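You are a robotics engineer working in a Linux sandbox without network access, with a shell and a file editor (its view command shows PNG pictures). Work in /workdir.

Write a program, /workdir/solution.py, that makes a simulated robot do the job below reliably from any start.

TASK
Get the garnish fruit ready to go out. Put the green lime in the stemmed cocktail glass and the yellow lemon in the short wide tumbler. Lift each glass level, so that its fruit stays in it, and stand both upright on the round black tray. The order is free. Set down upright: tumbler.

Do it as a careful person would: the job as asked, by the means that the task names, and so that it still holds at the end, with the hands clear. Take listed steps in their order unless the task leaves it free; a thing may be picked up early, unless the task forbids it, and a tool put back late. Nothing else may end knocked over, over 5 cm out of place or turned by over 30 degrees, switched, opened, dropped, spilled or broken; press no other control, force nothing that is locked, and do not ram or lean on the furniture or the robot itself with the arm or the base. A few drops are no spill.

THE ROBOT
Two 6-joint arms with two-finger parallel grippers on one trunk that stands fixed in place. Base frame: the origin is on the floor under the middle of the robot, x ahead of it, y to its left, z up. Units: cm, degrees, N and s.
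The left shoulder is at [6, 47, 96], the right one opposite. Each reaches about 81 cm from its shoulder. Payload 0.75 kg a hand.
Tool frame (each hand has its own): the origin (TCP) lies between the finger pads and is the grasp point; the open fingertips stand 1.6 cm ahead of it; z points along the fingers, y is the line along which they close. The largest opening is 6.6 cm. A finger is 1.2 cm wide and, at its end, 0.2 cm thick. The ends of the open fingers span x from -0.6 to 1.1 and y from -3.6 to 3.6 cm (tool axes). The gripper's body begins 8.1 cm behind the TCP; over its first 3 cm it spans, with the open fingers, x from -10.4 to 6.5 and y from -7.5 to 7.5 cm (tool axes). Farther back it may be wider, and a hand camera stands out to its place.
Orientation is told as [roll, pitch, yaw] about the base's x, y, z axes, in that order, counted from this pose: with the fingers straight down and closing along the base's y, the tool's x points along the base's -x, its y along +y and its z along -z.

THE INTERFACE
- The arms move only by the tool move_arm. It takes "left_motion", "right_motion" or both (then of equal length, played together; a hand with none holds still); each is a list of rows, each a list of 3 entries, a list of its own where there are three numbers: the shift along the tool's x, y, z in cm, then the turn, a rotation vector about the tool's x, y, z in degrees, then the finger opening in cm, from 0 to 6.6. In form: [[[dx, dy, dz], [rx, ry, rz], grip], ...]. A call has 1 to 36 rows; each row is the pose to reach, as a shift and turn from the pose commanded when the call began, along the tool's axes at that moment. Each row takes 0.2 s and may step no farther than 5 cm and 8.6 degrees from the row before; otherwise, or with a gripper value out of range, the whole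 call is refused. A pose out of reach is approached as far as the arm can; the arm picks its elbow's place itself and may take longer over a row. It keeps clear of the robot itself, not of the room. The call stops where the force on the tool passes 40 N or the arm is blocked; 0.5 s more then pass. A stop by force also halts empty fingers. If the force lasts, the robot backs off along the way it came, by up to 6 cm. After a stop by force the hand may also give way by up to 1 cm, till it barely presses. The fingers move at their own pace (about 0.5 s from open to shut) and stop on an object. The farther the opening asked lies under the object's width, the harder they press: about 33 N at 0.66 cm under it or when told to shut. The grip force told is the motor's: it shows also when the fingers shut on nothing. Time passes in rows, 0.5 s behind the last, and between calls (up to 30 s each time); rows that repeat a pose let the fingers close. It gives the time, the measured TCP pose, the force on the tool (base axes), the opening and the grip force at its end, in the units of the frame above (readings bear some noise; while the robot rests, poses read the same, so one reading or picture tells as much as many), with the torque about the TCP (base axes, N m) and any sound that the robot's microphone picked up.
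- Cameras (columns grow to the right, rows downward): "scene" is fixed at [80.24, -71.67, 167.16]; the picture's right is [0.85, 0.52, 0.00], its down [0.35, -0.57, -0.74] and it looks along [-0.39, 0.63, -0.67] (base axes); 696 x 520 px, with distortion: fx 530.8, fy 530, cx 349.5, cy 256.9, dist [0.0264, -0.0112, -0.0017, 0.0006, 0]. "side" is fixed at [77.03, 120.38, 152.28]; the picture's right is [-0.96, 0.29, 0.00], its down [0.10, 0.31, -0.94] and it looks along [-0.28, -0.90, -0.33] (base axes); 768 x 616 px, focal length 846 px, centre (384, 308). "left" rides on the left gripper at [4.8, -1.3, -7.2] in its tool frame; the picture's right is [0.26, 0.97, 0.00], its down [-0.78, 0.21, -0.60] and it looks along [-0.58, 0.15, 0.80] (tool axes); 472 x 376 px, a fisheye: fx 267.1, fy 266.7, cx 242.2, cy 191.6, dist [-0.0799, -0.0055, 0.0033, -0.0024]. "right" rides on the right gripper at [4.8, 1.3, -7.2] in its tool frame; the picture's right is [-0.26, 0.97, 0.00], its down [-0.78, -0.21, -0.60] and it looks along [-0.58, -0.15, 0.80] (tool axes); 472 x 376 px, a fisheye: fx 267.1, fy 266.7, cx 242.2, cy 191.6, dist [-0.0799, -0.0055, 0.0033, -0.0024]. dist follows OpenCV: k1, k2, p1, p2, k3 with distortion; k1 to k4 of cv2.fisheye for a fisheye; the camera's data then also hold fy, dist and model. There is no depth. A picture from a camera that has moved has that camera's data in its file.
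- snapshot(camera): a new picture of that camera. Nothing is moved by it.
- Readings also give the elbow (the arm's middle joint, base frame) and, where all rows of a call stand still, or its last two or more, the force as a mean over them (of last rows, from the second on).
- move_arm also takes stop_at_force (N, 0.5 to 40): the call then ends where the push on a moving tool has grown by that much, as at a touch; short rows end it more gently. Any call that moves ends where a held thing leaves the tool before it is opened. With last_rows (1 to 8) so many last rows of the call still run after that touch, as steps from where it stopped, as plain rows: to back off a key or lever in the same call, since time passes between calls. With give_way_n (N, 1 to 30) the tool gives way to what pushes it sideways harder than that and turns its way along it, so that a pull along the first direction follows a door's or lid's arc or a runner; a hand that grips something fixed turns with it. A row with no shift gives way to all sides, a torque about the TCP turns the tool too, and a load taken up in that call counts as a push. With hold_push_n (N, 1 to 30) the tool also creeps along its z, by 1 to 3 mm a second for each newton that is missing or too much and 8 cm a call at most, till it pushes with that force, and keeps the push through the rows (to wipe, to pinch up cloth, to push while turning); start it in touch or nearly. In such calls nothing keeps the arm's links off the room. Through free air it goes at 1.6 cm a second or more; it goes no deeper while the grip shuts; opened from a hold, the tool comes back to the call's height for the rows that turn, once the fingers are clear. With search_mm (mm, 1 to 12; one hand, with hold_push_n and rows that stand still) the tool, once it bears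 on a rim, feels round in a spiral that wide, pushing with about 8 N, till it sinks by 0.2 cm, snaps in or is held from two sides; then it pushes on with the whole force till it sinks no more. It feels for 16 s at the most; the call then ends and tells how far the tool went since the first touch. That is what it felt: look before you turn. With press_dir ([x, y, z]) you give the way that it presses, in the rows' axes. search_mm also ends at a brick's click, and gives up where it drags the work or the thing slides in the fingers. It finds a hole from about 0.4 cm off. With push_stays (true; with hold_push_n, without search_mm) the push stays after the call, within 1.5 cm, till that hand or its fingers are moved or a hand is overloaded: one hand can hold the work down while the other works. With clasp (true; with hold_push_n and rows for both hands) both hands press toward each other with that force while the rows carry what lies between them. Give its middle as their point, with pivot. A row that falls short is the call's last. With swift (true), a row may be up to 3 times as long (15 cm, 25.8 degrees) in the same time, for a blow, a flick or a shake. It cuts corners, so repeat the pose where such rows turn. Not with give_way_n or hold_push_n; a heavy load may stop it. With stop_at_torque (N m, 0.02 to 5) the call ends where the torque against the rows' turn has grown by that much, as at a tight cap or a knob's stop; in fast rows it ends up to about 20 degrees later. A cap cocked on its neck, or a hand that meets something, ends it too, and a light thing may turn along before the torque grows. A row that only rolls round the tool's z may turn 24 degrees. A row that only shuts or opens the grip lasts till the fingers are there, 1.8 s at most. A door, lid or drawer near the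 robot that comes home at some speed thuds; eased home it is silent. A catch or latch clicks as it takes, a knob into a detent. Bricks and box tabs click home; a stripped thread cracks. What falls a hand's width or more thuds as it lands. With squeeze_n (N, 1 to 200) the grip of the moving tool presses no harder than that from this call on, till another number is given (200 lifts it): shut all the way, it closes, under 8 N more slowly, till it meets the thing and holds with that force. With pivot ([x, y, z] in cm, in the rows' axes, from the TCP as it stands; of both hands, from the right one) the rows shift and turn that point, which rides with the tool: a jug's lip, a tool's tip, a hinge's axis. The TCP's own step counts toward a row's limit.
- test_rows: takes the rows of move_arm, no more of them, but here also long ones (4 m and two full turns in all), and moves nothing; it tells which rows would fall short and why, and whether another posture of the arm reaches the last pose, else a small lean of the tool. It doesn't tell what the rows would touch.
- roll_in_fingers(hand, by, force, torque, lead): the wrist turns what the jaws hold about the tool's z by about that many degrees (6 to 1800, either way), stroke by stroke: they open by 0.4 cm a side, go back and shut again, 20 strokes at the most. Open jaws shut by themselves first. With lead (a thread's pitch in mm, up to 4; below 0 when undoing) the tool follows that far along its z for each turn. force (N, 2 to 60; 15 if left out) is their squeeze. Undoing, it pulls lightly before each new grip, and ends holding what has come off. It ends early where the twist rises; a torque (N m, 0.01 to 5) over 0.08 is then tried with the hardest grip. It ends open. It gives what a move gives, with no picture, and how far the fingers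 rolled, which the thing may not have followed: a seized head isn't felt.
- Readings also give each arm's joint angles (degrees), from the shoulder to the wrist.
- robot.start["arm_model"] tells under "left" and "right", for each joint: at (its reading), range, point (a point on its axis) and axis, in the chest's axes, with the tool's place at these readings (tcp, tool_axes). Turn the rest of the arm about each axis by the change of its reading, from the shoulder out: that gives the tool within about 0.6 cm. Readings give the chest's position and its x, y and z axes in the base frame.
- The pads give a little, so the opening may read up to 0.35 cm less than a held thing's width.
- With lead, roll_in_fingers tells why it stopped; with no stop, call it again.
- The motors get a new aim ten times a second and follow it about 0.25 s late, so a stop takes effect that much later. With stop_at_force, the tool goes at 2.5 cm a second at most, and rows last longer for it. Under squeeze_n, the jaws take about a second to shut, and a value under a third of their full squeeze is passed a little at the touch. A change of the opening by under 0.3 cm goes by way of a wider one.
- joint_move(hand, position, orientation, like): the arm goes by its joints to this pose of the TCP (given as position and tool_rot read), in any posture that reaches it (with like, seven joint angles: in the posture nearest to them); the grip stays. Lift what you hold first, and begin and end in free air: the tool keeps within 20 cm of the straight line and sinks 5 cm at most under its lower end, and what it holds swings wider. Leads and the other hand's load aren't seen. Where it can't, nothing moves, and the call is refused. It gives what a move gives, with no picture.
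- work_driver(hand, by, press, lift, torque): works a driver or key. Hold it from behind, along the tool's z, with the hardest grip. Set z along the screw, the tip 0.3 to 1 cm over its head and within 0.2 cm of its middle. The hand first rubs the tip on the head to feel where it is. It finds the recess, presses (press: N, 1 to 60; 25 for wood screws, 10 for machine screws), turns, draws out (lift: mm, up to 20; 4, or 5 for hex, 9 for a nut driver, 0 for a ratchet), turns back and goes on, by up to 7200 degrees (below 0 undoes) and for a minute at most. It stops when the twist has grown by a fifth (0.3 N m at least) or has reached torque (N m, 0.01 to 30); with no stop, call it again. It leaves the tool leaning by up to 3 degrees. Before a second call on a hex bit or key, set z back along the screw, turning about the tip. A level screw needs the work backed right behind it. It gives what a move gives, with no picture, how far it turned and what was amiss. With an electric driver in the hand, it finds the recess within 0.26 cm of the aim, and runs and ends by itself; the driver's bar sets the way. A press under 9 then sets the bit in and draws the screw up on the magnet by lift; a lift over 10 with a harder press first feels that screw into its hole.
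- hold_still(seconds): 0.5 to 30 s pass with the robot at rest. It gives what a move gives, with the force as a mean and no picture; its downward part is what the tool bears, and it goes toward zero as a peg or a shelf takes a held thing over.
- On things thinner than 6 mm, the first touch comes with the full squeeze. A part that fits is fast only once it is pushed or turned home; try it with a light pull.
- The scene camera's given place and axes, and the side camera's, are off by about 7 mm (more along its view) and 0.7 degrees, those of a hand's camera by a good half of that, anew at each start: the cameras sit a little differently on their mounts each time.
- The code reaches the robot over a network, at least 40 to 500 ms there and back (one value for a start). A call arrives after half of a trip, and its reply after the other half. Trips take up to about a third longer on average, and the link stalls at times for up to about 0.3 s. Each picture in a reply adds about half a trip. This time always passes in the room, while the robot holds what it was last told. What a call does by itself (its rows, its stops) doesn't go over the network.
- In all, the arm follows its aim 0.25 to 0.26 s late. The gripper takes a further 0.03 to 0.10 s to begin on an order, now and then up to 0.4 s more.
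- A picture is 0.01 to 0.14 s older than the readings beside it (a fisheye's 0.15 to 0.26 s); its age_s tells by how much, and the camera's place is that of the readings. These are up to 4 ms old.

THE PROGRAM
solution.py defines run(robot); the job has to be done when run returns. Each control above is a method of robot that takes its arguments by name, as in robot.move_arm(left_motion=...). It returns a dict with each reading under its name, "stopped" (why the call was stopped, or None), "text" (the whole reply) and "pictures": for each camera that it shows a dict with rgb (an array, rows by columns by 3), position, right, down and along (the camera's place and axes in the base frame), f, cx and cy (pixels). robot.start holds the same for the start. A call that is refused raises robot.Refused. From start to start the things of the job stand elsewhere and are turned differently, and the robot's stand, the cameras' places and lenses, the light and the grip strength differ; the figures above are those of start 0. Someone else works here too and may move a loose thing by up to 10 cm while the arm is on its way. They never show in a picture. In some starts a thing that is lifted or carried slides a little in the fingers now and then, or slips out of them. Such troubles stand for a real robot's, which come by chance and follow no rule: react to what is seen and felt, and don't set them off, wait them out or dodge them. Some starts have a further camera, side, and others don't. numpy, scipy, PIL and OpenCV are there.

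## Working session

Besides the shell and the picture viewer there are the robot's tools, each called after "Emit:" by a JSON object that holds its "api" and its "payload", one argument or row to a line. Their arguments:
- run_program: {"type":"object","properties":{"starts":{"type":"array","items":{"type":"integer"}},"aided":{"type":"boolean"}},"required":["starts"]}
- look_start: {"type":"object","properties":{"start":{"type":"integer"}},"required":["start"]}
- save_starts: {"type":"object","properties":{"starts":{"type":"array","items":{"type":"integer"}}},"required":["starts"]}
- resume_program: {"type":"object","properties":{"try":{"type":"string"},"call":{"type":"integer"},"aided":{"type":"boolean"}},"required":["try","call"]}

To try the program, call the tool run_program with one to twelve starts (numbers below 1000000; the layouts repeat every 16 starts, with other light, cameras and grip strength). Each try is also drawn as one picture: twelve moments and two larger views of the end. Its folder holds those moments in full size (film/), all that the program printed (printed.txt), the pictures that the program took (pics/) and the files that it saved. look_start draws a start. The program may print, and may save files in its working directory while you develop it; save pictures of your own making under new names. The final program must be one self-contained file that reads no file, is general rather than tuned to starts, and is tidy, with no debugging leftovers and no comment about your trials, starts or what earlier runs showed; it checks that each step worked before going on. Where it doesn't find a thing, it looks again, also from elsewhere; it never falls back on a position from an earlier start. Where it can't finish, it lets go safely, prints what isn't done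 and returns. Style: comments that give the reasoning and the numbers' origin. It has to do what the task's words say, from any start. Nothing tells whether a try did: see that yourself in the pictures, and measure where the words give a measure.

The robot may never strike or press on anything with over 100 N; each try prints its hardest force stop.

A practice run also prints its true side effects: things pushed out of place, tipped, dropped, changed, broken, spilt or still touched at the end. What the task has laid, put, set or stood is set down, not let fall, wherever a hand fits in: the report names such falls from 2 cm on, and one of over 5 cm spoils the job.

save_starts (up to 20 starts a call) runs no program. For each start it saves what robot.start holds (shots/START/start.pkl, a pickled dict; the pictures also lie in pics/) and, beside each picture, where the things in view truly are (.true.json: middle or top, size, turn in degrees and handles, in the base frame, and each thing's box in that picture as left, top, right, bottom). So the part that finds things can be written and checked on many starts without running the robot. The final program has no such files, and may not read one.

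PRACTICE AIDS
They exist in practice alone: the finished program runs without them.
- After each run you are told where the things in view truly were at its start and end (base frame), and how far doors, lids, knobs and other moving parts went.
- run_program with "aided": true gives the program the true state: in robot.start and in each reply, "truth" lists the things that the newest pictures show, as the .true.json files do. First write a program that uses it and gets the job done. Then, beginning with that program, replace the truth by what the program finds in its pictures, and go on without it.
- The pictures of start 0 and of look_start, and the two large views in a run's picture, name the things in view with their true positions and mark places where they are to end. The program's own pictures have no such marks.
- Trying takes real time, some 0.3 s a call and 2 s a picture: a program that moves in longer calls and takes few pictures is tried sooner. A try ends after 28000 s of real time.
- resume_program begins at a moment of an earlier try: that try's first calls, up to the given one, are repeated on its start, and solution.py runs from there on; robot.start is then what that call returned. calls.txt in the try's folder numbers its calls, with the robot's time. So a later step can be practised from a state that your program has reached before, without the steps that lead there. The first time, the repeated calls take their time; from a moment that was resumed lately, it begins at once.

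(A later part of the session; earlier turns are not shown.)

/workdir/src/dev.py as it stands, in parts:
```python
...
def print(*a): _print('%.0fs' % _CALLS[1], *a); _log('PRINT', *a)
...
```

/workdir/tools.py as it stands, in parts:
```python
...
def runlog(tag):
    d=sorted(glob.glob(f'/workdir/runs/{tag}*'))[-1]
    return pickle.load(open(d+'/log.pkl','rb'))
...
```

```bash
cd /workdir && cat src/p4_job.py
```

```text
# ---------------------------------------------------------------------------- the job

PAIRS = [(LEMON, TUMBLER), (LIME, COCKTAIL_GLASS)]  # the tall glass last: it tips more easily
WORK_RADIUS = 52.0  # the job's things stand this near the tray; farther off are the bar's own
GLASS_MATCH = 0.3  # the least match that counts as a glass in a hand's picture
FRUIT_SQUEEZE, FULL_SQUEEZE = 15, 200  # N
LIFT = 4.3  # a glass's foot clears the tray's rim by 2 cm and has not far to fall

# Where a thing is put in a hand camera's view (tool axes): the fingers leave the top free.
AHEAD = np.array([-0.2, 0.05, 0.98])
BESIDE_FRUIT = np.array([-0.12, 0.4, 0.91])


def fit_offsets(hands, views, tray):
    """The tray's place and each hand's joint offsets that fit all views of the tray at once."""
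    def unpack(state):
        middle = tray + [2 * state[0], 2 * state[1], 0]  # the scene camera is good to some 2 cm
        offsets = dict(zip(hands, state[2:12].reshape(2, 5) * JOINT_SPREAD))
        # What the offsets leave over, anew in each view: a shift and a turn.
        slacks = state[12:].reshape(-1, 6) * [0.3, 0.3, 0.3, 0.4, 0.4, 0.4]
        return middle, offsets, slacks

    def errors(state):
        middle, offsets, slacks = unpack(state)
        parts = [state]
        for (hand, joints, picture, rays), slack in zip(views, slacks):
            eye, axes = picture.turned(turn_of(misalignment(joints, offsets[hand])) + slack[3:])
            misfit = tray_misfit(picture, rays, eye + slack[:3] - middle, axes)
            parts.append(0.5 * misfit)  # neighbouring points err alike, so each counts for less
        return np.concatenate(parts)

    return unpack(least_squares(errors, np.zeros(12 + 6 * len(views)), max_nfev=30).x)[:2]


class Job:
    def __init__(self, robot):
        self.robot = robot
        self.hands = [Hand(robot, side) for side in ("left", "right")]
        self.scene_shift = np.zeros(3)
        self.tray = np.array([50.0, 0.0, COUNTER])  # where to look first: ahead, between the arms
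        self.places = {}  # where each thing was last seen

    # ------------------------------------------------------------------------ looking

    def overview(self, camera="scene"):
        picture = Picture(self.robot.snapshot(camera=camera)["pictures"][camera])
        if camera == "scene":
            picture.eye = picture.pivot = picture.eye + self.scene_shift
        return picture

    def calibrate(self):
        """Look at the level tray in three wrist postures a hand, to learn how the hands point."""
        seen = find_tray(self.overview(), self.tray, 30)
        views = []
        for hand in self.hands:
            towards = direction(hand.bearing(seen))
            beside = [min(seen[0], 42), seen[1] + 28 * hand.outward]
            for point in (hand.home.point, at_height(beside, COUNTER + 23),
                          at_height(hand.shoulder + 32 * towards, COUNTER + 29)):
                tilt = np.degrees(np.arctan2(apart(seen, point), point[2] - COUNTER)) - 20
                hand.travel(Pose(point, tool_axes(heading(seen - point), tilt)))
                picture = hand.look()
                views.append((hand, hand.joints, picture, trace_tray(picture, seen)))
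            hand.travel(hand.home)
        if apart(find_tray(self.overview(), seen, 12), seen) > 0.7:
            raise Setback("the tray moved meanwhile")
        self.tray, offsets = fit_offsets(self.hands, views, seen)
        self.scene_shift = self.tray - seen
        for hand in self.hands:
            hand.offsets = offsets[hand]

    def on_tray(self, place):
        return apart(place, self.tray) < TRAY_RADIUS - 3

    def ground(self, place):
        return at_height(place, COUNTER + TRAY_FLOOR * self.on_tray(place))

    def obstacles(self, but=None):
        """The counter, the tray's rim and the glasses, as upright cylinders."""
        cylinders = [(0, 0, 1000, 0, COUNTER)]
        cylinders += [(x, y, 0.4, 0, z)
                      for x, y, z in self.tray + circle(TRAY_RADIUS - 0.3, TRAY_HEIGHT, 90)]
        for _, glass in PAIRS:
            if glass in self.places and glass is not but:
                x, y, z = self.places[glass]
                cylinders += [(x, y, r, z + bottom, z + top) for r, bottom, top in glass.solid]
        return np.array(cylinders, float)

    def look_at(self, hand, target, distance):
        """Bring the empty hand's camera to that distance from the target, and take a picture."""
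        options = [(abs(tilt - 35) / 20,
                    hand.facing(target, tool_axes(hand.bearing(target), tilt), distance * AHEAD))
                   for tilt in range(-10, 61, 5)]
        pose = hand.choose(options, lambda pose: [pose], self.obstacles())
        hand.opening = WIDE_OPEN
        hand.travel(pose)
        return hand.look()

    def find_glass(self, hand, glass):
        """Take a close look at the likeliest places; gives the picture that shows the glass."""
        places = grid(self.tray, WORK_RADIUS, 0.5)
        places = places[np.abs(places[:, 0, 0] - self.tray[0]) < 30]  # the counter's depth
        matches = glass.matches(self.overview(), places)
        if glass in self.places:
            matches += 0.2 * sum(apart(places, self.places[glass]) < near for near in (2, 12))
        matches[apart(places, self.tray) > WORK_RADIUS] = -1
        matches[apart(places, hand.shoulder) > 75] = -1
        for _ in range(4):
            guess = self.ground(places.reshape(-1, 3)[matches.argmax()])
            picture = self.look_at(hand, guess + glass.height / 2 * UP, 25)
            match, foot = glass.locate(picture, guess, 11)
            if match > GLASS_MATCH:
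                self.places[glass] = self.ground(foot)
                return picture
            matches[apart(places, guess) < 8] = -1
        raise Setback(f"the {glass.name} is not to be seen")

    def sight_glass(self, hand, glass, pose_for):
        """Look at the glass from close by, following it if it is not where it was."""
        for _ in range(4):
            expected = self.places[glass]
            hand.travel(pose_for(expected), STEADY)
            picture = hand.look()
            match, foot = glass.locate(picture, expected, 11)
            if match < GLASS_MATCH:  # out of this narrow view: the scene camera tells where to
                foot = glass.locate(self.overview(), expected, 12)[1]
            self.places[glass] = self.ground(foot)
            if match >= GLASS_MATCH and apart(foot, expected) < 1.5:
                return picture
        raise Setback(f"the {glass.name} is not to be seen from close by")

    def find_fruit(self, hand, fruit):
        """The fruit as the fixed cameras see it, or else the hand, going over the counter."""
        def pictures():
            for camera in ("scene", "side"):
                if camera in self.robot.start["pictures"]:
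                    yield self.overview(camera)
            for searcher in [hand] if hand else self.hands:
                for x, y in ((-4, 28), (12, 28), (4, 43), (0, 8)):
                    yield self.look_at(searcher, self.tray + [x, y * searcher.outward, 0], 32)
                searcher.travel(searcher.home)

        for picture in pictures():
            for seen in fruit.lying(picture):
                if apart(seen.middle, self.tray) < WORK_RADIUS:
                    return seen
        raise Setback(f"the {fruit.name} is not to be seen")

    # ------------------------------------------------------------------------ the fruit

    @staticmethod
    def fruit_grasp(fruit, seen, yaw, tilt, lean):
        """Fingers across the fruit, tilted along its axis, which points roughly towards yaw."""
        yaw += wrap(2 * (heading(seen.axis) - yaw)) / 2
        axes = turn(lean * direction(yaw)) @ tool_axes(yaw, tilt)
        # Held behind its middle, a fruit reaches deeper into the glass before the fingers meet it.
        middle = seen.middle + 1.2 * fruit.end_first * direction(yaw)
        return backed(Pose(middle, axes), 0.8)  # the pads' middle lies ahead of the TCP

    def pick(self, hand, fruit):
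        """Close in on the fruit by stages, looking at each; gives the pose it was gripped in."""
        seen = self.find_fruit(hand, fruit)
        # Gripped at a slant, camera uppermost, a fruit stands on end when the hand tilts forward.
        best, tilts = (-40, range(-50, -19, 5)) if fruit.end_first else (0, range(-30, 31, 15))
        stages = []
        for _ in range(12):
            seen = seen._replace(middle=self.ground(seen.middle) + fruit.radius * UP)
            if not stages:
                stages = [14, 7, 3.5, 0]
                options = [(abs(tilt - best) / 10 + abs(lean) / 8,
                            (heading(seen.axis) + flip, tilt, lean))
                           for flip, tilt, lean in product((0, 180), tilts, range(-24, 25, 8))]
                way = hand.choose(
                    options, lambda way: [backed(self.fruit_grasp(fruit, seen, *way), distance)
                                          for distance in stages], self.obstacles())
                hand.opening = WIDE_OPEN
                hand.travel(backed(self.fruit_grasp(fruit, seen, *way), stages.pop(0)))
            else:
                hand.move(backed(self.fruit_grasp(fruit, seen, *way), stages.pop(0)), within=0.25)
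                if not stages:
                    return hand.pose
            expected = seen.middle
            sightings = fruit.lying(hand.look()) or [self.find_fruit(hand, fruit)]
            seen = min(sightings, key=lambda sighting: apart(sighting.middle, expected))
            if apart(seen.middle, expected) > 1 + stages[0] / 3:
                stages = []
        raise Setback(f"the {fruit.name} does not lie still")

    @staticmethod
    def in_hand(hand, fruit, picture, held):
        """How the fruit sits in the fingers now (tool frame), given how it sat before."""
        point, axes = hand.pose
        seen = fruit.around(picture, point + axes @ held.middle, axes @ held.axis, 20)
        if seen is None or hand.width < fruit.radius:
            raise Setback(f"the {fruit.name} is not in the hand")
        return Sighting((seen.middle - point) @ axes, seen.axis @ axes, seen.misfit)

    def insert(self, hand, fruit, glass, held):
        """Lower the held fruit into the glass till it, or the fingers, come to rest."""
        over = glass.height + fruit.half_length + 1.8
        # On end, the fruit is 1.2 cm below the rim when the fingers meet that.
        rest = glass.height - 1.2 if fruit.end_first else glass.seat

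        def holding(foot, height):
            return Pose(foot + height * UP - axes @ held.middle, axes)

        def peeking(foot):
            pose = hand.facing(foot + (glass.height - 2) * UP, peek_axes, 20 * BESIDE_FRUIT)
            return shifted(pose, max(0, holding(foot, over).point[2] - pose.point[2]) * UP)

        def poses_for(axes):
            return [Pose(foot + height * UP - axes @ held.middle, axes) for height in (over, rest)]

        def options():
            for swing, tilt in product(range(-30, 31, 10), range(25, 76, 3)):
                axes = tool_axes(hand.bearing(foot) + swing, tilt)
                slant = np.degrees(np.arccos(min(1, abs(axes[2] @ held.axis))))
                yield abs(swing) / 40 + (slant if fruit.end_first else tilt - 25) / 10, axes

        foot = self.places[glass]
        axes = hand.choose(options(), poses_for, self.obstacles(but=glass))
        peek_axes = axes @ turn([0, -10 * fruit.end_first, 0])
        held = self.in_hand(hand, fruit, self.sight_glass(hand, glass, peeking), held)
        foot = self.places[glass]
        self.overview()
        axes = hand.choose(options(), poses_for, self.obstacles(but=glass))
        hand.move(holding(foot, over), within=0.3)
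        picture = hand.look()
        held = self.in_hand(hand, fruit, picture, held)
        glass.locate(picture, foot, 3)
        glass.locate(self.overview(), foot, 12)
        hand.move(holding(foot, over - 2.5), GENTLE, within=0.2)
        glass.locate(hand.look(), foot, 3)
        hand.move(holding(foot, rest + 1), GENTLE)
        if not hand.lower_to_touch(holding(foot, rest - 1.7).point[2]):
            raise Setback(f"the {fruit.name} did not meet the {glass.name}")
        if hand.pose.point[2] > holding(foot, rest + 1.8).point[2]:
            raise Setback(f"the {fruit.name} does not go into the {glass.name}")
        hand.open(hand.width + 0.8)  # any wider and the fingers would push the glass
        hand.move(shifted(hand.pose, 6 * UP), GENTLE)

    def fill(self, hand, fruit, glass):
        grasp = self.pick(hand, fruit)
        if not 1.5 * fruit.radius < hand.grip(FRUIT_SQUEEZE) < 2.4 * fruit.radius:
            hand.open(WIDE_OPEN)
            raise Setback(f"the fingers missed the {fruit.name}")
        along = np.cross(grasp.axes[:, 1], UP) @ grasp.axes
        along /= np.linalg.norm(along)
        held = Sighting(0.8 * UP - 1.2 * fruit.end_first * along, along, 0)
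        try:
            self.insert(hand, fruit, glass, held)
        except Setback:
            if hand.opening == 0 and hand.width > fruit.radius:  # lay it back where it was
                hand.travel(shifted(grasp, 1.5 * UP), STEADY)
                hand.lower_to_touch(grasp.point[2] - 0.5)
                hand.open(WIDE_OPEN)
            raise

    # ------------------------------------------------------------------------ the glasses

    def spot_for(self, hand, glass):
        """A place well inside the tray's rim, near this hand and apart from the other glass."""
        spots = self.tray + circle(8.0, TRAY_FLOOR, 72)
        cost = apart(spots, hand.shoulder) - 0.5 * hand.outward * spots[:, 1]
        for _, other in PAIRS:
            if other is not glass and other in self.places:
                cost += 20 * np.maximum(0, 14 - apart(spots, self.places[other]))
        return spots[cost.argmin()]

    @staticmethod
    def wall_grasp(hand, foot, swing, tilt, side):
        """The tumbler's wall between the fingertips, which reach 2.7 cm below the rim."""
        yaw = hand.bearing(foot) + swing
        axes = turn(-3 * side * direction(yaw)) @ tool_axes(yaw, tilt)  # the wall leans by 3
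        wall = foot + 3.75 * direction(yaw + 90 * side) + (TUMBLER.height - 1.35) * UP
        ahead = 1.35 / np.cos(np.radians(tilt)) - 1.6
        return Pose(wall + axes @ [-0.4, 0, ahead], axes)

    @staticmethod
    def stem_grasp(hand, foot, swing):
        """The stem between the pads: steeper, the fingers meet the bowl; flatter, the camera
        meets the tray's rim."""
        yaw = hand.bearing(foot) + swing
        return Pose(foot + 5.2 * UP - 0.3 * direction(yaw), tool_axes(yaw, 62))

    def carry(self, hand, fruit, glass, grasp_at):
        """Lift the gripped glass, take it level over the tray's rim and stand it down."""
        self.tray = find_tray(self.overview(), self.tray, 12)
        spot = self.spot_for(hand, glass)
        start, end = hand.pose, grasp_at(spot)
        hand.look()
        try:
            hand.move(shifted(start, LIFT * UP), GENTLE, within=0.5)
            hand.look()
            hand.move(shifted(end, (LIFT + 0.4) * UP), STEADY)
            hand.look()
            self.places[glass] = spot
            hand.move(shifted(end, 2 * UP), GENTLE)
        finally:
            if hand.width > 0.15:
                hand.lower_to_touch(start.point[2] - 1)

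    def serve_tumbler(self, hand, fruit, glass):
        def poses_for(way):
            return [shifted(self.wall_grasp(hand, place, *way), rise * UP)
                    for place in (self.places[glass], self.spot_for(hand, glass))
                    for rise in (0, LIFT + 1)]

        def viewing(foot):
            axes = self.wall_grasp(hand, foot, *way).axes
            return hand.facing(foot + 6 * UP, axes, 18 * AHEAD)

        options = [(abs(swing) / 30 + (tilt - 15) / 8 + (side != hand.outward), (swing, tilt, side))
                   for swing, tilt, side in product((-30, 0, 30), range(15, 56, 4), (-1, 1))]
        way = hand.choose(options, poses_for, self.obstacles(but=glass))
        self.sight_glass(hand, glass, viewing)
        way = hand.choose(options, poses_for, self.obstacles(but=glass))
        foot = self.places[glass]
        grasp = self.wall_grasp(hand, foot, *way)
        hand.opening = 2.4
        hand.move(shifted(grasp, 4 * UP), within=0.3)
        picture = hand.look()
        glass.locate(picture, foot, 3)
        if not fruit.shows_at(picture, foot + glass.seat * UP, 3):
            raise Setback(f"the {glass.name} has moved")
        hand.move(shifted(grasp, 1.8 * UP), GENTLE, within=0.25)
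        hand.open(1.5)  # the inner finger has to pass the fruit
        hand.move(grasp, GENTLE, within=0.3)
        try:
            if not 0.15 < hand.grip(FULL_SQUEEZE) < 1.4:
                raise Setback(f"the fingers missed the {glass.name}")
            self.carry(hand, fruit, glass, lambda spot: self.wall_grasp(hand, spot, *way))
        finally:
            hand.open(1.5)
            hand.move(shifted(hand.pose, 7 * UP), GENTLE)

    def serve_cocktail_glass(self, hand, fruit, glass):
        def poses_for(swing):
            return [backed(self.stem_grasp(hand, place, swing), distance)
                    for place in (self.places[glass], self.spot_for(hand, glass))
                    for distance in (0, 6, 12)]

        # Straight from the shoulder the wrist would be stretched out, and lose a way to turn.
        options = [(abs(swing - 25 * hand.outward) / 20, swing) for swing in range(-60, 61, 5)]
        swing = hand.choose(options, poses_for, self.obstacles(but=glass))
        self.sight_glass(hand, glass, lambda foot: backed(self.stem_grasp(hand, foot, swing), 12))
        try:
            hand.move(backed(self.stem_grasp(hand, self.places[glass], swing), 7))
            match, foot = glass.locate(hand.look(), self.places[glass], 3)
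            if match < GLASS_MATCH or apart(foot, self.places[glass]) > 1.5:
                raise Setback(f"the {glass.name} has moved")
            hand.move(backed(self.stem_grasp(hand, self.ground(foot), swing), 3.5), GENTLE, within=0.3)
            glass.locate(hand.look(), self.places[glass], 3)
            hand.move(self.stem_grasp(hand, self.ground(foot), swing), GENTLE, within=0.2)
            glass.locate(hand.look(), self.places[glass], 3)
            if not 0.3 < hand.grip(FULL_SQUEEZE) < 1.6:
                raise Setback(f"the fingers missed the {glass.name}")
            self.carry(hand, fruit, glass, lambda spot: self.stem_grasp(hand, spot, swing))
        finally:
            hand.open(WIDE_OPEN)
            hand.move(backed(hand.pose, 12), GENTLE)

    # ------------------------------------------------------------------------ the whole

    def advance(self, hand, fruit, glass):
        """Look, and do the next step that is missing; tells whether none was."""
        self.tray = find_tray(self.overview(), self.tray, 12)
        picture = self.find_glass(hand, glass)
        if not fruit.shows_at(picture, self.places[glass] + glass.seat * UP, 2.5):
            self.fill(hand, fruit, glass)
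        elif not self.on_tray(self.places[glass]):
            serve = self.serve_tumbler if glass is TUMBLER else self.serve_cocktail_glass
            serve(hand, fruit, glass)
        else:
            return True
        return False

    def finish(self, fruit, glass):
        place = self.find_fruit(None, fruit).middle
        hand = min(self.hands, key=lambda hand: apart(hand.shoulder, place))
        done = False
        for _ in range(8):
            try:
                done = self.advance(hand, fruit, glass)
                if done:
                    break
            except Setback as setback:
                print(f"Looking again: {setback}.")
        hand.travel(hand.home)
        return done


def run(robot):
    job = Job(robot)
    job.calibrate()
    for fruit, glass in PAIRS:
        if not job.finish(fruit, glass):
            print(f"Not done: the {glass.name} with the {fruit.name} in it is not on the tray.")
```

```bash
cd /workdir && cat src/dev.py && cat dv.py && ls runs
```

```text
# ======================= development logging (not in the final program)
import pickle, sys, traceback, copy
np.set_printoptions(suppress=True, precision=2, linewidth=200)
_T, _TXT, _PICS, _CALLS = {}, [], [], [0, 0.0]
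def _log(*a): _TXT.append('%3d %5.1f ' % tuple(_CALLS) + ' '.join(str(x) for x in a))
def _take(r):
    for t in r.get('truth') or []:
        _T[t['name']] = t
def _true(name): return np.array(_T[name]['centre']) if name in _T else np.zeros(3)
def _where():
    f = sys._getframe(2); out = []
    while f:
        if isinstance(f.f_locals.get('self'), Job) or f.f_code.co_name == 'in_hand': out.append(f.f_code.co_name)
        f = f.f_back
    return '/'.join(out[:2][::-1])
class _Proxy:
    def __init__(s, robot): s.r, s.start, s.Refused, s.last = robot, robot.start, robot.Refused, {}; _take(robot.start)
    def changes(s):
        out = []
        for n in ('lemon', 'lime', 'tumbler', 'cocktail glass', 'round tray'):
            if n in _T:
                v = (*_T[n]['centre'], _T[n]['tilt'])
                if n not in s.last or np.abs(np.subtract(v, s.last[n]) * [1, 1, 1, .1]).max() > .15: out.append('%s%s' % (n[:4], list(v))); s.last[n] = v
        return ' '.join(out)
    def snapshot(s, camera):
        r = s.r.snapshot(camera=camera); _CALLS[0] += 1; _take(r)
        c = s.changes()
        if c: _log('  snap', c)
        return r
    def move_arm(s, **k):
        r = s.r.move_arm(**k); _CALLS[0] += 1; _CALLS[1] = r['time_s']; _take(r)
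        side = 'left' if 'left_motion' in k else 'right'; aim = sys._getframe(1).f_locals['aims'][-1]; p = np.array(r[side + '_position'])
        _log(side[0], _where(), sys._getframe(2).f_code.co_name.replace('_drive', ''), len(k[side + '_motion']), p.round(1), 'e', (p - aim.point).round(1), 'F%d' % np.linalg.norm(r[side + '_wrist_force']), 'w', r[side + '_width'],
             'q', np.array(r[side + '_joint angles'][4:]).round().astype(int), s.changes(), r['stopped'] or '', *[l for l in r['text'].split('\n') if 'heard' in l or 'out of reach' in l])
        return r
def _keep(picture):
    if not hasattr(picture, 'n'):
        picture.n = len(_PICS)
        d = {k: v for k, v in picture.__dict__.items() if k not in ('_colours', '_edges')}
        d['rgb'] = d['rgb'].astype(np.uint8); d['free'] = d['free'].astype(np.uint8); d['truth'] = dict(_T); d['uses'] = []; d['where'] = _where(); d['call'] = _CALLS[0]
        _PICS.append(d)
    return picture.n
def _wrap(cls, name, after):
    f = getattr(cls, name)
    def g(*a, **k):
        r = f(*a, **k); after(r, *a, **k); return r
    setattr(cls, name, g)
def _looked(r, hand): r.hand = (*hand.pose, hand.width, hand.joints, hand.side); _keep(r)
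_wrap(Hand, 'look', _looked)
_wrap(Job, 'overview', lambda r, *a: _keep(r))
def _located(r, g, p, near, radius):
    _PICS[_keep(p)]['uses'].append(('glass', g.name, near, radius, r))
    _log('   P%d' % p.n, 'hand' if p.fisheye else 'SCENE', g.name, '%.2f' % r[0], 'err', r[1] - _true(g.name) + g.height / 2 * UP)
_wrap(Glass, 'locate', _located)
def _fruit(r, f, p, *a):
    S = r if isinstance(r, list) else [r] if r else []
    _PICS[_keep(p)]['uses'].append(('fruit', f.name, a, [tuple(s) for s in S]))
    t = _T.get(f.name, {})
    _log('   P%d' % p.n, 'hand' if p.fisheye else 'SCENE', f.name, *['err %s yaw %.0f rise %.0f/%s mis %.3f' % (s.middle - _true(f.name), wrap(2 * (heading(s.axis) - t.get('yaw', 0))) / 2, np.degrees(np.arcsin(abs(s.axis[2]))), t.get('tilt'), s.misfit) for s in S])
_wrap(Fruit, 'lying', _fruit); _wrap(Fruit, 'around', _fruit)
_wrap(Fruit, 'shows_at', lambda r, f, p, *a: _log('   P%d' % _keep(p), f.name, 'shows', r))
_wrap(Job, 'calibrate', lambda r, j: _log('CAL tray err', j.tray - _true('round tray'), 'shift', j.scene_shift, [h.offsets for h in j.hands]))
_print = print
def print(*a): _print('%.0fs' % _CALLS[1], *a); _log('PRINT', *a)
_run = run
def run(robot):
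    try: _run(_Proxy(robot))
    except Exception: _print(traceback.format_exc()[-900:])
    finally:
        open('log.txt', 'w').write('\n'.join(_TXT) + '\n'); pickle.dump(_PICS, open('log.pkl', 'wb'))
from tools import pickle,glob,np,cv2,sheet,big,dots,start,truth
exec(''.join(open(f'/workdir/src/{n}.py').read() for n in ('p1_head','p2_vision','p3_hand','p4_job')))
np.set_printoptions(suppress=True,precision=2,linewidth=200)
G={'tumbler':TUMBLER,'cocktail glass':COCKTAIL_GLASS}; FR={'lemon':LEMON,'lime':LIME}
def pics(tag):
    out=[]
    for d in pickle.load(open(sorted(glob.glob(f'/workdir/runs/{tag}'))[-1]+'/log.pkl','rb')):
        p=Picture.__new__(Picture); p.__dict__.update(d); p.rgb=p.rgb.astype(np.float32); p.free=p.free.astype(np.float32); p._colours=None; p._edges={}; out.append(p)
    return out
def tfoot(p,n): return np.array(p.truth[n]['centre'])-G[n].height/2*UP
def show(p,draw=True):
    im=(p.rgb*(.7+.3*p.free[...,None])).astype(np.uint8)
    for u in p.uses if draw else []:
        if u[0]=='glass':
            a,b,_,_,w=G[u[1]]._strokes(p,(p.eye-u[4][1])[None],p.axes); dots(im,np.c_[a[0],b[0]][w[0]>0][::3],1,(255,0,0)); cv2.putText(im,'%.2f'%u[4][0],(5,45),0,.6,(0,255,255),2)
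    cv2.putText(im,f'{p.n} {p.where}',(5,im.shape[0]-8),0,.6,(0,255,255),2)
    return im if p.fisheye else cv2.resize(im,(472,353),interpolation=cv2.INTER_AREA)
if __name__=='__main__':
    import sys
    P=pics(sys.argv[1]); sheet([show(P[int(i)],len(sys.argv)<4) for i in sys.argv[2].split(',')],4,'v/a.png',.8)
002_start3
003_start4
004_start7
005_start11
005_start13
005_start4
006_start1
```

```bash
cd /workdir && wc -l runs/006_start1/log.txt && cut -c1-190 runs/006_start1/log.txt | awk 'NR<=75'
```

```text
387 runs/006_start1/log.txt
  1   0.0   snap lemo[37.4, 28.9, 92.8, 0] lime[46.0, -32.0, 92.3, 0] tumb[62.1, 28.0, 94.6, 0] cock[56.9, -26.2, 97.0, 0] roun[48.2, 3.6, 91.2, 0]
  2   5.6 l calibrate  19 [ 30.2  47.3 115.6] e [ 0.2  0.2 -0.2] F14 w 6.6 q [ 42 105 -92]  
  4   9.2 l calibrate  10 [ 41.7  30.5 112.8] e [-0.3  0.1 -0.2] F17 w 6.6 q [ 28  85 -67]  
  6  12.7 l calibrate  9 [ 28.1  23.2 118.5] e [ 0.2 -0.4 -0.5] F17 w 6.6 q [-1 86  0]  
  8  16.9 l calibrate  13 [ 30.5  46.9 115.7] e [ 0.4 -0.1 -0.1] F14 w 6.6 q [  0 109   0]  
  9  21.9 r calibrate  20 [ 30.2 -47.3 115.6] e [ 0.2 -0.3 -0.2] F13 w 6.6 q [ 44 106 -94]  
 11  26.0 r calibrate  12 [ 41.7 -25.9 112.8] e [-0.3 -0.3 -0.2] F17 w 6.6 q [ 27  82 -60]  
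 13  29.3 r calibrate  8 [ 26.9 -22.2 118.6] e [ 0.3  0.4 -0.4] F15 w 6.6 q [-1 82  0]  
 15  33.8 r calibrate  14 [ 30.  -47.  116.2] e [-0.  -0.   0.4] F5 w 6.6 q [  0 109   0]  
 16  33.8 CAL tray err [-1.88 -0.41 -1.2 ] shift [-1.41  0.82  0.  ] [array([-0.56,  1.69, -0.61, -0.9 ,  1.38]), array([ 0.99,  1.05,  1.01, -2.54, -4.62])]
 17  33.8    P8 SCENE lemon err [-2.19 -0.05  0.49] yaw 3 rise 0/0 mis 0.033
 20  40.9 l find_glass/look_at  13 [ 51.3  30.6 109.2] e [-0.2  0.2 -0.3] F17 w 6.6 q [-2 55  4]  
 21  42.3 l find_glass/look_at  2 [ 51.6  30.4 108.7] e [0.  0.  0.4] F8 w 6.6 q [-2 52  4]  
 22  42.3    P11 hand tumbler 0.42 err [ 0.14 -0.23 -0.51]
 22  42.3    P11 lemon shows False
 23  42.3    P12 SCENE lemon
 24  42.3    P13 SCENE lemon err [-0.65  1.38 -0.01] yaw -59 rise 4/0 mis 0.022
 25  49.4 l fill/pick  19 [ 38.7  28.6 108.4] e [ 0.4 -0.2 -0.5] F16 w 6.6 q [-17  60 -60]  
 26  54.2 l fill/pick  19 [ 26.1  30.6 109.4] e [ 0.  -0.4 -0.2] F12 w 6.6 q [ -38   74 -110]  
 27  56.4 l fill/pick  5 [ 26.   31.  104.3] e [-0.  -0.   0.1] F9 w 6.6 q [ -40   66 -103]  
 28  56.4    P14 hand lemon err [-0.08 -0.02 -0.32] yaw 3 rise 0/0 mis 0.012
 29  60.9 l fill/pick  14 [34.  23.7 98.7] e [-0.1  0.1 -0.1] F16 w 6.6 q [-36  90 -55]  
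 30  60.9    P15 hand lemon err [ 0.06 -0.02  0.01] yaw -4 rise 2/0 mis 0.017
 31  63.4 l fill/pick  4 [35.  25.7 95.4] e [ 0.1 -0.1 -0.7] F17 w 6.6 q [-39  81 -57]  
 32  64.7 l fill/pick  2 [35.  25.8 95.9] e [ 0.1 -0.1 -1. ] F12 w 6.6 q [-39  81 -58]  
 33  66.1 l fill/pick  2 [35.  25.9 96.1] e [ 0.   0.  -1.1] F9 w 6.6 q [-39  81 -58]  
 34  66.1    P16 hand lemon err [ 0.08 -0.18  0.02] yaw -4 rise 1/0 mis 0.015
 35  68.5 l fill/pick  4 [36.5 27.2 94. ] e [ 0.1 -0.2  0.5] F7 w 6.6 q [-41  75 -56]  
 36  69.9 l fill/pick  2 [36.4 27.4 93.4] e [ 0.1 -0.2  0.4] F7 w 6.6 q [-41  74 -55]  
 37  72.7 l advance/fill grip 5 [36.5 27.5 93.3] e [ 0.1 -0.1  0.3] F6 w 5.42 q [-41  74 -55]  
 38  76.0 l insert/sight_glass  12 [ 36.6  27.1 108. ] e [ 0.1 -0.4 -1.5] F10 w 5.42 q [-40  98 -74] lemo[37.5, 28.4, 107.6, 2] 
 39  83.2 l insert/sight_glass  31 [ 52.5  23.3 109.7] e [-0.1 -0.1  0.2] F5 w 5.42 q [-34  22  40] lemo[52.9, 22.8, 107.9, 101] 
 40  84.8 l insert/sight_glass  3 [ 52.7  23.3 106.9] e [ 0.  -0.1  0.3] F6 w 5.42 q [-44  18  51] lemo[53.0, 22.9, 105.1, 101] 
 41  84.8    P17 hand tumbler 0.28 err [ 0.74  0.37 -0.2 ]
 42  84.8    P18 SCENE tumbler 0.45 err [-1.42 -0.24 -0.03]
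 43  87.9 l insert/sight_glass  3 [ 52.8  23.3 107.8] e [ 0.1  0.  -1.7] F11 w 5.42 q [-35  22  41] lemo[53.0, 22.9, 106.1, 99] 
 44  89.2 l insert/sight_glass  2 [ 51.6  23.1 108. ] e [ 0.6 -0.2 -1.5] F17 w 5.42 q [-37  22  43] lemo[51.9, 22.7, 106.3, 99] 
 45  90.8 l insert/sight_glass  3 [ 51.2  23.4 106.3] e [ 0.2  0.  -0.3] F9 w 5.42 q [-46  19  53] lemo[51.5, 22.9, 104.5, 100] 
 46  90.8    P19 hand tumbler 0.30 err [ 0.97  0.43 -0.19]
 47  93.2 l insert/sight_glass  3 [ 51.4  23.2 107.6] e [ 0.1 -0.1 -2. ] F10 w 5.42 q [-35  23  41] lemo[51.6, 22.9, 105.8, 98] 
 48  94.7 l insert/sight_glass  3 [ 53.2  24.2 109. ] e [-0.2  0.2 -0.5] F17 w 5.42 q [-30  22  34] lemo[53.5, 23.8, 107.2, 100] 
 49  96.3 l insert/sight_glass  3 [ 53.5  24.2 106.9] e [0.  0.2 0.4] F7 w 5.42 q [-40  18  46] lemo[53.8, 23.8, 105.2, 101] 
 50  96.3    P20 hand tumbler 0.26 err [ 0.56  0.41 -0.13]
 51  96.3   snap lemo[53.9, 23.8, 105.0, 101]
 51  96.3    P21 SCENE tumbler 0.30 err [-1.48 -0.53 -0.06]
 52  99.4 l insert/sight_glass  3 [ 53.6  24.2 107.6] e [ 0.1  0.  -1.8] F10 w 5.42 q [-31  22  36] lemo[53.9, 23.8, 105.9, 99] 
 53 101.0 l insert/sight_glass  3 [ 51.5  23.  108. ] e [ 0.5 -0.  -1.5] F19 w 5.42 q [-38  23  44] lemo[51.8, 22.6, 106.2, 99] 
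 54 102.6 l insert/sight_glass  3 [ 51.2  23.2 106.4] e [ 0.2  0.1 -0.1] F6 w 5.42 q [-48  19  55] lemo[51.5, 22.8, 104.6, 101] 
 55 102.6    P22 hand tumbler 0.29 err [ 0.95  0.41 -0.23]
 56 102.6    P23 SCENE tumbler 0.57 err [-1.3  -0.44 -0.08]
 57 105.7 l advance/fill  3 [ 51.3  23.2 107.5] e [ 0.1  0.1 -2. ] F10 w 5.42 q [-38  23  44] lemo[51.5, 22.8, 105.7, 98] 
 58 112.7 l advance/fill  30 [ 36.4  27.4 109.2] e [-0.   0.  -0.2] F13 w 5.42 q [-40  97 -74] lemo[37.3, 28.7, 108.8, 0] 
 59 115.8 l advance/fill  11 [36.5 27.3 95.2] e [ 0.1 -0.1  0.3] F7 w 5.42 q [-41  77 -57] lemo[37.4, 28.7, 94.8, 0] 
 60 117.2 l advance/fill  2 [36.5 27.3 95. ] e [ 0.  -0.1  0.4] F7 w 5.42 q [-41  77 -57] lemo[37.4, 28.7, 94.5, 0] 
 61 118.6 l advance/fill  2 [36.5 27.3 94.5] e [ 0.  -0.1  0.3] F7 w 5.42 q [-41  76 -56] lemo[37.4, 28.7, 94.1, 0] 
 62 120.0 l advance/fill  2 [36.5 27.3 94.2] e [ 0.1 -0.1  0.3] F6 w 5.42 q [-41  76 -56] lemo[37.4, 28.7, 93.7, 0] 
 63 121.4 l advance/fill  2 [36.5 27.3 93.8] e [ 0.1 -0.1  0.3] F7 w 5.42 q [-41  75 -56] lemo[37.4, 28.7, 93.4, 0] 
 64 122.8 l advance/fill  2 [36.5 27.3 93.5] e [ 0.1 -0.1  0.3] F6 w 5.42 q [-41  75 -55] lemo[37.4, 28.7, 93.0, 0] 
 65 124.1 l advance/fill  2 [36.6 27.3 93.3] e [ 0.2 -0.1  0.5] F12 w 5.42 q [-42  74 -55] lemo[37.5, 28.7, 92.8, 0] 
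 66 125.5 l advance/fill  2 [36.7 27.2 93.2] e [ 0.2 -0.1  0.8] F13 w 5.42 q [-42  74 -54]  
 67 126.9 l advance/fill  2 [36.8 27.2 93.1] e [ 0.3 -0.2  1. ] F14 w 5.36 q [-42  74 -54] lemo[37.7, 28.7, 92.9, 3] 
 68 128.3 l advance/fill  2 [36.9 27.  92.8] e [ 0.5 -0.3  1.1] F16 w 5.27 q [-43  73 -53] lemo[37.8, 28.5, 92.9, 7] 
 69 130.9 l advance/fill open 3 [36.9 27.  92.8] e [ 0.5 -0.3  1.1] F0 w 6.6 q [-43  73 -53] lemo[37.5, 28.8, 92.8, 0] 
 69 130.9 PRINT Looking again: the tumbler is not to be seen from close by.
 72 135.2 l find_glass/look_at  8 [ 37.1  26.7 108.1] e [ 0.2 -0.3 -1.4] F9 w 6.6 q [-41  96 -73]  
 73 142.1 l find_glass/look_at  29 [ 51.9  30.1 108.3] e [ 0.4 -0.3 -1.2] F20 w 6.6 q [-2 55  4]  
 74 143.5 l find_glass/look_at  2 [ 51.9  30.1 107.2] e [ 0.3 -0.3 -1.1] F19 w 6.6 q [-2 52  4]  
 75 143.5    P26 hand tumbler 0.44 err [-0.   -0.33 -0.33]
 75 143.5    P26 lemon shows False
 76 143.5    P27 SCENE lemon
 77 143.5    P28 SCENE lemon err [-0.57  1.22  0.04] yaw -59 rise 3/0 mis 0.021
 78 147.4 l fill/pick  2 [ 51.8  30.2 109.2] e [-0.1  0.1 -0.3] F17 w 6.6 q [-2 57  4]  
 79 152.3 l fill/pick  19 [ 39.   28.5 108.9] e [ 0.4 -0.3 -0.6] F15 w 6.6 q [-17  61 -60]  
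 80 157.1 l fill/pick  19 [ 26.4  30.8 109.4] e [ 0.1 -0.3 -0.1] F12 w 6.6 q [ -37   72 -113]  
 81 159.1 l fill/pick  5 [ 26.2  31.  104.4] e [-0.1 -0.1  0.2] F9 w 6.6 q [ -39   65 -107]  
```

```bash
cd /workdir && cat tools.py && cat t11.py && cat t13.py && cat t12.py
```

```text
import pickle,json,glob,numpy as np,cv2
def truth(i):
    T={}
    out=[]
    for f in glob.glob(f'/workdir/shots/{i}/pics/*.true.json'):
        for t in json.load(open(f))['things']:
            k=(t['name'],tuple(t.get('centre',t.get('top',[]))))
            if k not in T: T[k]=1; out.append(t)
    return out
def start(i): return pickle.load(open(f'/workdir/shots/{i}/start.pkl','rb'))
def sheet(ims,cols,name,scale=1):
    ims=[cv2.resize(i,None,fx=scale,fy=scale,interpolation=cv2.INTER_AREA if scale<1 else cv2.INTER_CUBIC) for i in ims]
    h=max(i.shape[0] for i in ims);w=max(i.shape[1] for i in ims)
    rows=(len(ims)+cols-1)//cols
    S=np.zeros((rows*h,cols*w,3),np.uint8)
    for k,i in enumerate(ims):
        if i.ndim==2: i=np.dstack([i]*3)
        S[k//cols*h:k//cols*h+i.shape[0],k%cols*w:k%cols*w+i.shape[1]]=i
    cv2.imwrite(name,S[:,:,::-1])
from scipy.spatial.transform import Rotation as Rot
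class Cam:
    def __init__(s,p):
        s.rgb=p['rgb']; s.o=np.array(p['position'],float); s.R=np.array([p['right'],p['down'],p['along']],float).T
        s.f=np.array([p['f'],p.get('fy',p['f'])]); s.c=np.array([p['cx'],p['cy']]); s.fish=p.get('model')=='fisheye'; s.d=np.array(p.get('dist',np.zeros(5)),float)
    def proj(s,P):
        Q=(np.asarray(P,float)-s.o)@s.R; x,y,z=Q[...,0],Q[...,1],Q[...,2]; d=s.d
        if s.fish:
            r=np.hypot(x,y)+1e-9; t=np.arctan2(r,z); t2=t*t; k=t*(1+t2*(d[0]+t2*(d[1]+t2*(d[2]+t2*d[3]))))/r
            u,v=x*k,y*k
        else:
            x,y=x/z,y/z; r2=x*x+y*y; k=1+r2*(d[0]+r2*(d[1]+r2*d[4]))
            u=x*k+2*d[2]*x*y+d[3]*(r2+2*x*x); v=y*k+d[2]*(r2+2*y*y)+2*d[3]*x*y
        return np.stack([u,v],-1)*s.f+s.c
    def ray(s,uv):
        uv=np.asarray(uv,float); K=np.array([[s.f[0],0,s.c[0]],[0,s.f[1],s.c[1]],[0,0,1]])
        n=(cv2.fisheye.undistortPoints if s.fish else cv2.undistortPoints)(uv.reshape(-1,1,2),K,s.d).reshape(-1,2)
        d=np.c_[n,np.ones(len(n))]@s.R.T
        return (d/np.linalg.norm(d,axis=1,keepdims=True)).reshape(uv.shape[:-1]+(3,))
def ring(c,r,z,n=48):
    a=np.arange(n)*2*np.pi/n
    return np.c_[c[0]+r*np.cos(a),c[1]+r*np.sin(a),np.full(n,z)]
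def dots(im,uv,k=1,col=(255,0,0),r=1):
    for u in np.reshape(uv,(-1,2)):
        if np.all(np.abs(u)<5000): cv2.circle(im,(int(round((u[0]+.5)*k-.5)),int(round((u[1]+.5)*k-.5))),r,col,-1)
def big(im,k): return cv2.resize(np.ascontiguousarray(im),None,fx=k,fy=k,interpolation=cv2.INTER_CUBIC)
def overlay(cam,T,k=2):
    im=big(cam.rgb,k)
    for t in T:
        c=t['centre']; n=t['name']
        if n=='tumbler': P=np.r_[ring(c,3.95,99.2),ring(c,3.5,90)]
        elif n=='cocktail glass': P=np.r_[ring(c,5.05,104),ring(c,3.5,90)]
        elif n=='round tray': P=ring(c,17.5,92.4,100)
        else: P=np.array([c])
        dots(im,cam.proj(P),k,r=1 if len(P)>1 else 3)
    return im
def runlog(tag):
    d=sorted(glob.glob(f'/workdir/runs/{tag}*'))[-1]
    return pickle.load(open(d+'/log.pkl','rb'))
def pic(L,i): return list(L[i][1]['pictures'].values())[0]
def grid(im,k,step=50):
    for x in range(0,im.shape[1]//k,step): cv2.line(im,(x*k,0),(x*k,im.shape[0]),(0,120,255),1); cv2.putText(im,str(x),(x*k+2,12),0,.4,(0,255,255))
    for y in range(0,im.shape[0]//k,step): cv2.line(im,(0,y*k),(im.shape[1],y*k),(0,120,255),1); cv2.putText(im,str(y),(2,y*k+12),0,.4,(0,255,255))
    return im
def gam(im,g=0.55): return (255*(im/255.)**g).astype(np.uint8)
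from dv import *
import sys
for d in sorted(glob.glob('runs/'+sys.argv[1])):
  out=[]
  for p in pics(d[5:]):
    for u in p.uses:
        if u[0]=='glass' and p.fisheye:
            g=G[u[1]]; T=tfoot(p,u[1]); places=grid(u[2],11,.3); m=g.matches(p,places); pk=(m==maximum_filter(m,3))&(apart(places,T)>2.5)
            F=[g._refine(p,f) for f in places[pk][np.argsort(-m[pk])[:8]]]; F=[f for f in F if apart(f[1],T)>2.2]; f=max(F,key=lambda f:f[0])
            out.append('%s%d %.2f/%.2f@%.0f'%(u[1][0],p.n,u[4][0],f[0],apart(f[1],T)))
  print(d,' | '.join(out))
from dv import *
import sys
for d in sorted(glob.glob('runs/'+sys.argv[1])):
  H={'lemon':[],'lime':[]}; E=[]
  for p in pics(d[5:]):
    for n,f in FR.items():
        c=np.array(p.truth[n]['centre']); u=p.project(c).astype(int); r=int(p.fx*2/np.linalg.norm(c-p.eye))
        if r<u[0]<p.rgb.shape[1]-r and r<u[1]<p.rgb.shape[0]-r and (c-p.eye)@p.axes[:,2]>0:
            sl=np.s_[u[1]-r:u[1]+r,u[0]-r:u[0]+r]; m=p.coloured()[sl]
            if m.mean()>.5: k=p.colours()[sl][m]; H[n].append(np.median(k[:,0]/k[:,1]))
    for u in p.uses:
        if u[0]=='fruit' and u[2] and len(sys.argv)>2:
            s=FR[u[1]].around(p,*u[2]); print(p.n,u[1],s and ((s.middle-p.truth[u[1]]['centre']),(s.middle-p.hand[0])@p.hand[1],s.axis@p.hand[1],s.axis,'%.3f'%s.misfit))
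  print(d,{n:np.percentile(h,[0,5,50,95,100]) for n,h in H.items()})
from dv import *
import sys
P=pics(sys.argv[1]); ims=[]
for i in sys.argv[2].split(','):
    p=P[int(i)]; im=(255*(p.rgb/255)**.6).astype(np.uint8)
    cv2.drawContours(im,cv2.findContours(p.coloured().astype(np.uint8),cv2.RETR_LIST,1)[0],-1,(255,0,255),1)
    for f in (LIME,LEMON):
        for r in f.outlines(p): dots(im,np.stack(p.pixels(r@p.axes),-1),1,(0,255,255) if f is LIME else (255,0,0))
    ims.append(im if p.fisheye else cv2.resize(im,(472,353)))
sheet(ims,3,'v/a.png',1)
```

```bash
cd /workdir && for r in 002_start3 003_start4 004_start7 005_start11 005_start4 005_start13; do echo == $r; ls runs/$r | tr '\n' ' '; echo; done; python - <<'E'
from tools import *
np.set_printoptions(suppress=True,precision=1,linewidth=200)
for tag in ('003_start4','004_start7','005_start11','005_start4','005_start13'):
    try: L=runlog(tag)
    except Exception as e: print(tag,e); continue
    last={};pos={}
    print('==',tag,len(L))
    for i,e in enumerate(L):
        r=e[1]
        if not isinstance(r,dict): continue
        prev=dict(pos)
        for s in('left','right'):
            if s+'_position' in r: pos[s]=np.array(r[s+'_position']); pos[s+'w']=r[s+'_width']
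        for t in r.get('truth') or []:
            n=t['name']
            if n in('lemon','lime','tumbler','cocktail glass','round tray'):
                c=np.array(t['centre'])
                if n in last and np.linalg.norm((c-last[n])[:2])>1 and abs(c[2]-last[n][2])<.1:
                    s='left' if c[1]>0 else 'right'
                    print(i,n,last[n],'->',c,'hand',prev.get(s),'->',pos.get(s),pos.get(s+'w'),'d',np.linalg.norm(prev.get(s,0)-last[n]).round(1),np.linalg.norm(pos.get(s,0)-last[n]).round(1))
                last[n]=c
E
```

```text
== 002_start3
calls.txt film film.png log.pkl pics printed.txt solution.py 
== 003_start4
calls.txt film film.png log.pkl log.txt pics printed.txt solution.py 
== 004_start7
calls.txt film film.png log.pkl log.txt pics printed.txt solution.py 
== 005_start11
calls.txt film film.png log.pkl log.txt pics printed.txt solution.py 
== 005_start4
calls.txt film film.png log.pkl log.txt pics printed.txt solution.py 
== 005_start13
calls.txt film film.png log.pkl log.txt pics printed.txt solution.py 
== 003_start4 129
38 lime [ 54.4 -38.  101.8] -> [ 52.6 -37.8 101.8] hand [ 54.6 -42.6 102.9] -> [ 54.6 -42.4 103.5] 0.79 d 4.8 4.7
45 tumbler [52.6 17.2 94.6] -> [52.9 18.2 94.6] hand [ 30.   47.  115.8] -> [ 30.   47.  115.8] 6.6 d 43.0 43.0
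45 round tray [ 46.  -10.   91.3] -> [43.4 -0.5 91.3] hand [ 54.4 -42.5 107.1] -> [ 42.7 -19.9 108. ] 0.49 d 37.1 19.7
101 lemon [53.3 17.7 95.4] -> [51.5 17.4 95.4] hand [ 58.2  20.6 100.1] -> [55.8 22.3 97. ] 1.89 d 7.4 5.5
101 tumbler [53.1 18.1 94.6] -> [51.1 17.3 94.6] hand [ 58.2  20.6 100.1] -> [55.8 22.3 97. ] 1.89 d 8.0 5.5
101 round tray [43.4 -0.6 91.3] -> [42.7 -1.9 91.3] hand [ 29.9 -47.  115.7] -> [ 29.9 -47.  115.7] 6.6 d 54.1 54.1
103 cocktail glass [ 37.  -23.1  94.4] -> [ 37.1 -26.5  94.4] hand [ 29.9 -47.  115.7] -> [ 29.9 -47.  115.7] 6.6 d 32.8 32.8
110 cocktail glass [ 37.1 -26.5  94.4] -> [ 39.5 -37.5  94.4] hand [ 29.9 -47.  115.7] -> [ 29.9 -47.  115.7] 6.6 d 30.4 30.4
110 lemon [51.6 17.4 95.4] -> [39.1  7.6 95.4] hand [54.7 21.9 99. ] -> [42.  10.3 99.3] 0.0 d 6.6 12.6
110 tumbler [51.1 17.3 94.6] -> [38.6  7.6 94.6] hand [54.7 21.9 99. ] -> [42.  10.3 99.3] 0.0 d 7.3 12.4
110 round tray [42.7 -1.9 91.3] -> [ 36.7 -13.2  91.2] hand [ 29.9 -47.  115.7] -> [ 29.9 -47.  115.7] 6.6 d 52.9 52.9
113 cocktail glass [ 40.  -38.7  94.4] -> [ 41.9 -42.4  94.4] hand [ 29.9 -47.  115.7] -> [ 29.9 -47.  115.7] 6.6 d 25.0 25.0
118 lemon [39.1  7.6 95.4] -> [37.7  6.7 95.4] hand [42.4 10.2 98.9] -> [41.8 10.1 96.6] 0.0 d 5.4 3.9
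118 tumbler [38.6  7.6 94.6] -> [37.3  6.7 94.6] hand [42.4 10.2 98.9] -> [41.8 10.1 96.6] 0.0 d 6.2 4.6
122 lemon [37.6  6.6 95.4] -> [36.4  5.9 95.4] hand [42.2 10.2 95.5] -> [42.4 10.4 95.5] 1.98 d 5.8 6.1
== 004_start7 84
57 lime [ 52.1   0.4 102.3] -> [ 50.6  -1.9 102.3] hand [51.  -0.  94.7] -> [44.4 -7.3 95.5] 4.03 d 7.7 12.9
57 cocktail glass [51.4 -0.2 97.5] -> [50.  -2.4 97.5] hand [51.  -0.  94.7] -> [44.4 -7.3 95.5] 4.03 d 2.9 10.2
57 round tray [51.   5.  91.3] -> [49.7  2.8 91.3] hand [ 30.1  47.  115.7] -> [ 30.1  47.  115.7] 6.6 d 52.9 52.9
74 lime [ 50.6  -1.9 102.3] -> [ 49.6 -12.  102.2] hand [ 29.8 -47.  116.1] -> [ 29.8 -47.  116.1] 6.6 d 51.5 51.5
74 cocktail glass [50.  -2.4 97.5] -> [ 49.  -12.6  97.4] hand [ 29.8 -47.  116.1] -> [ 29.8 -47.  116.1] 6.6 d 52.4 52.4
74 round tray [49.7  2.8 91.3] -> [48.5 -7.4 91.3] hand [ 29.8 -47.  116.1] -> [ 29.8 -47.  116.1] 6.6 d 59.1 59.1
== 005_start11 38
8 tumbler [48.  33.3 94.6] -> [46.9 35.4 94.6] hand [ 32.9  38.5 105.1] -> [ 37.4  37.1 102.8] 6.59 d 19.1 14.0
9 tumbler [46.9 35.4 94.6] -> [45.9 37.4 94.6] hand [ 37.4  37.1 102.8] -> [ 37.4  37.1 102.8] 6.59 d 12.7 12.7
10 tumbler [45.9 37.4 94.6] -> [44.1 41.  94.6] hand [ 37.4  37.1 102.8] -> [ 34.5  37.8 109.6] 6.59 d 11.8 18.8
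== 005_start4 38
== 005_start13 38
```

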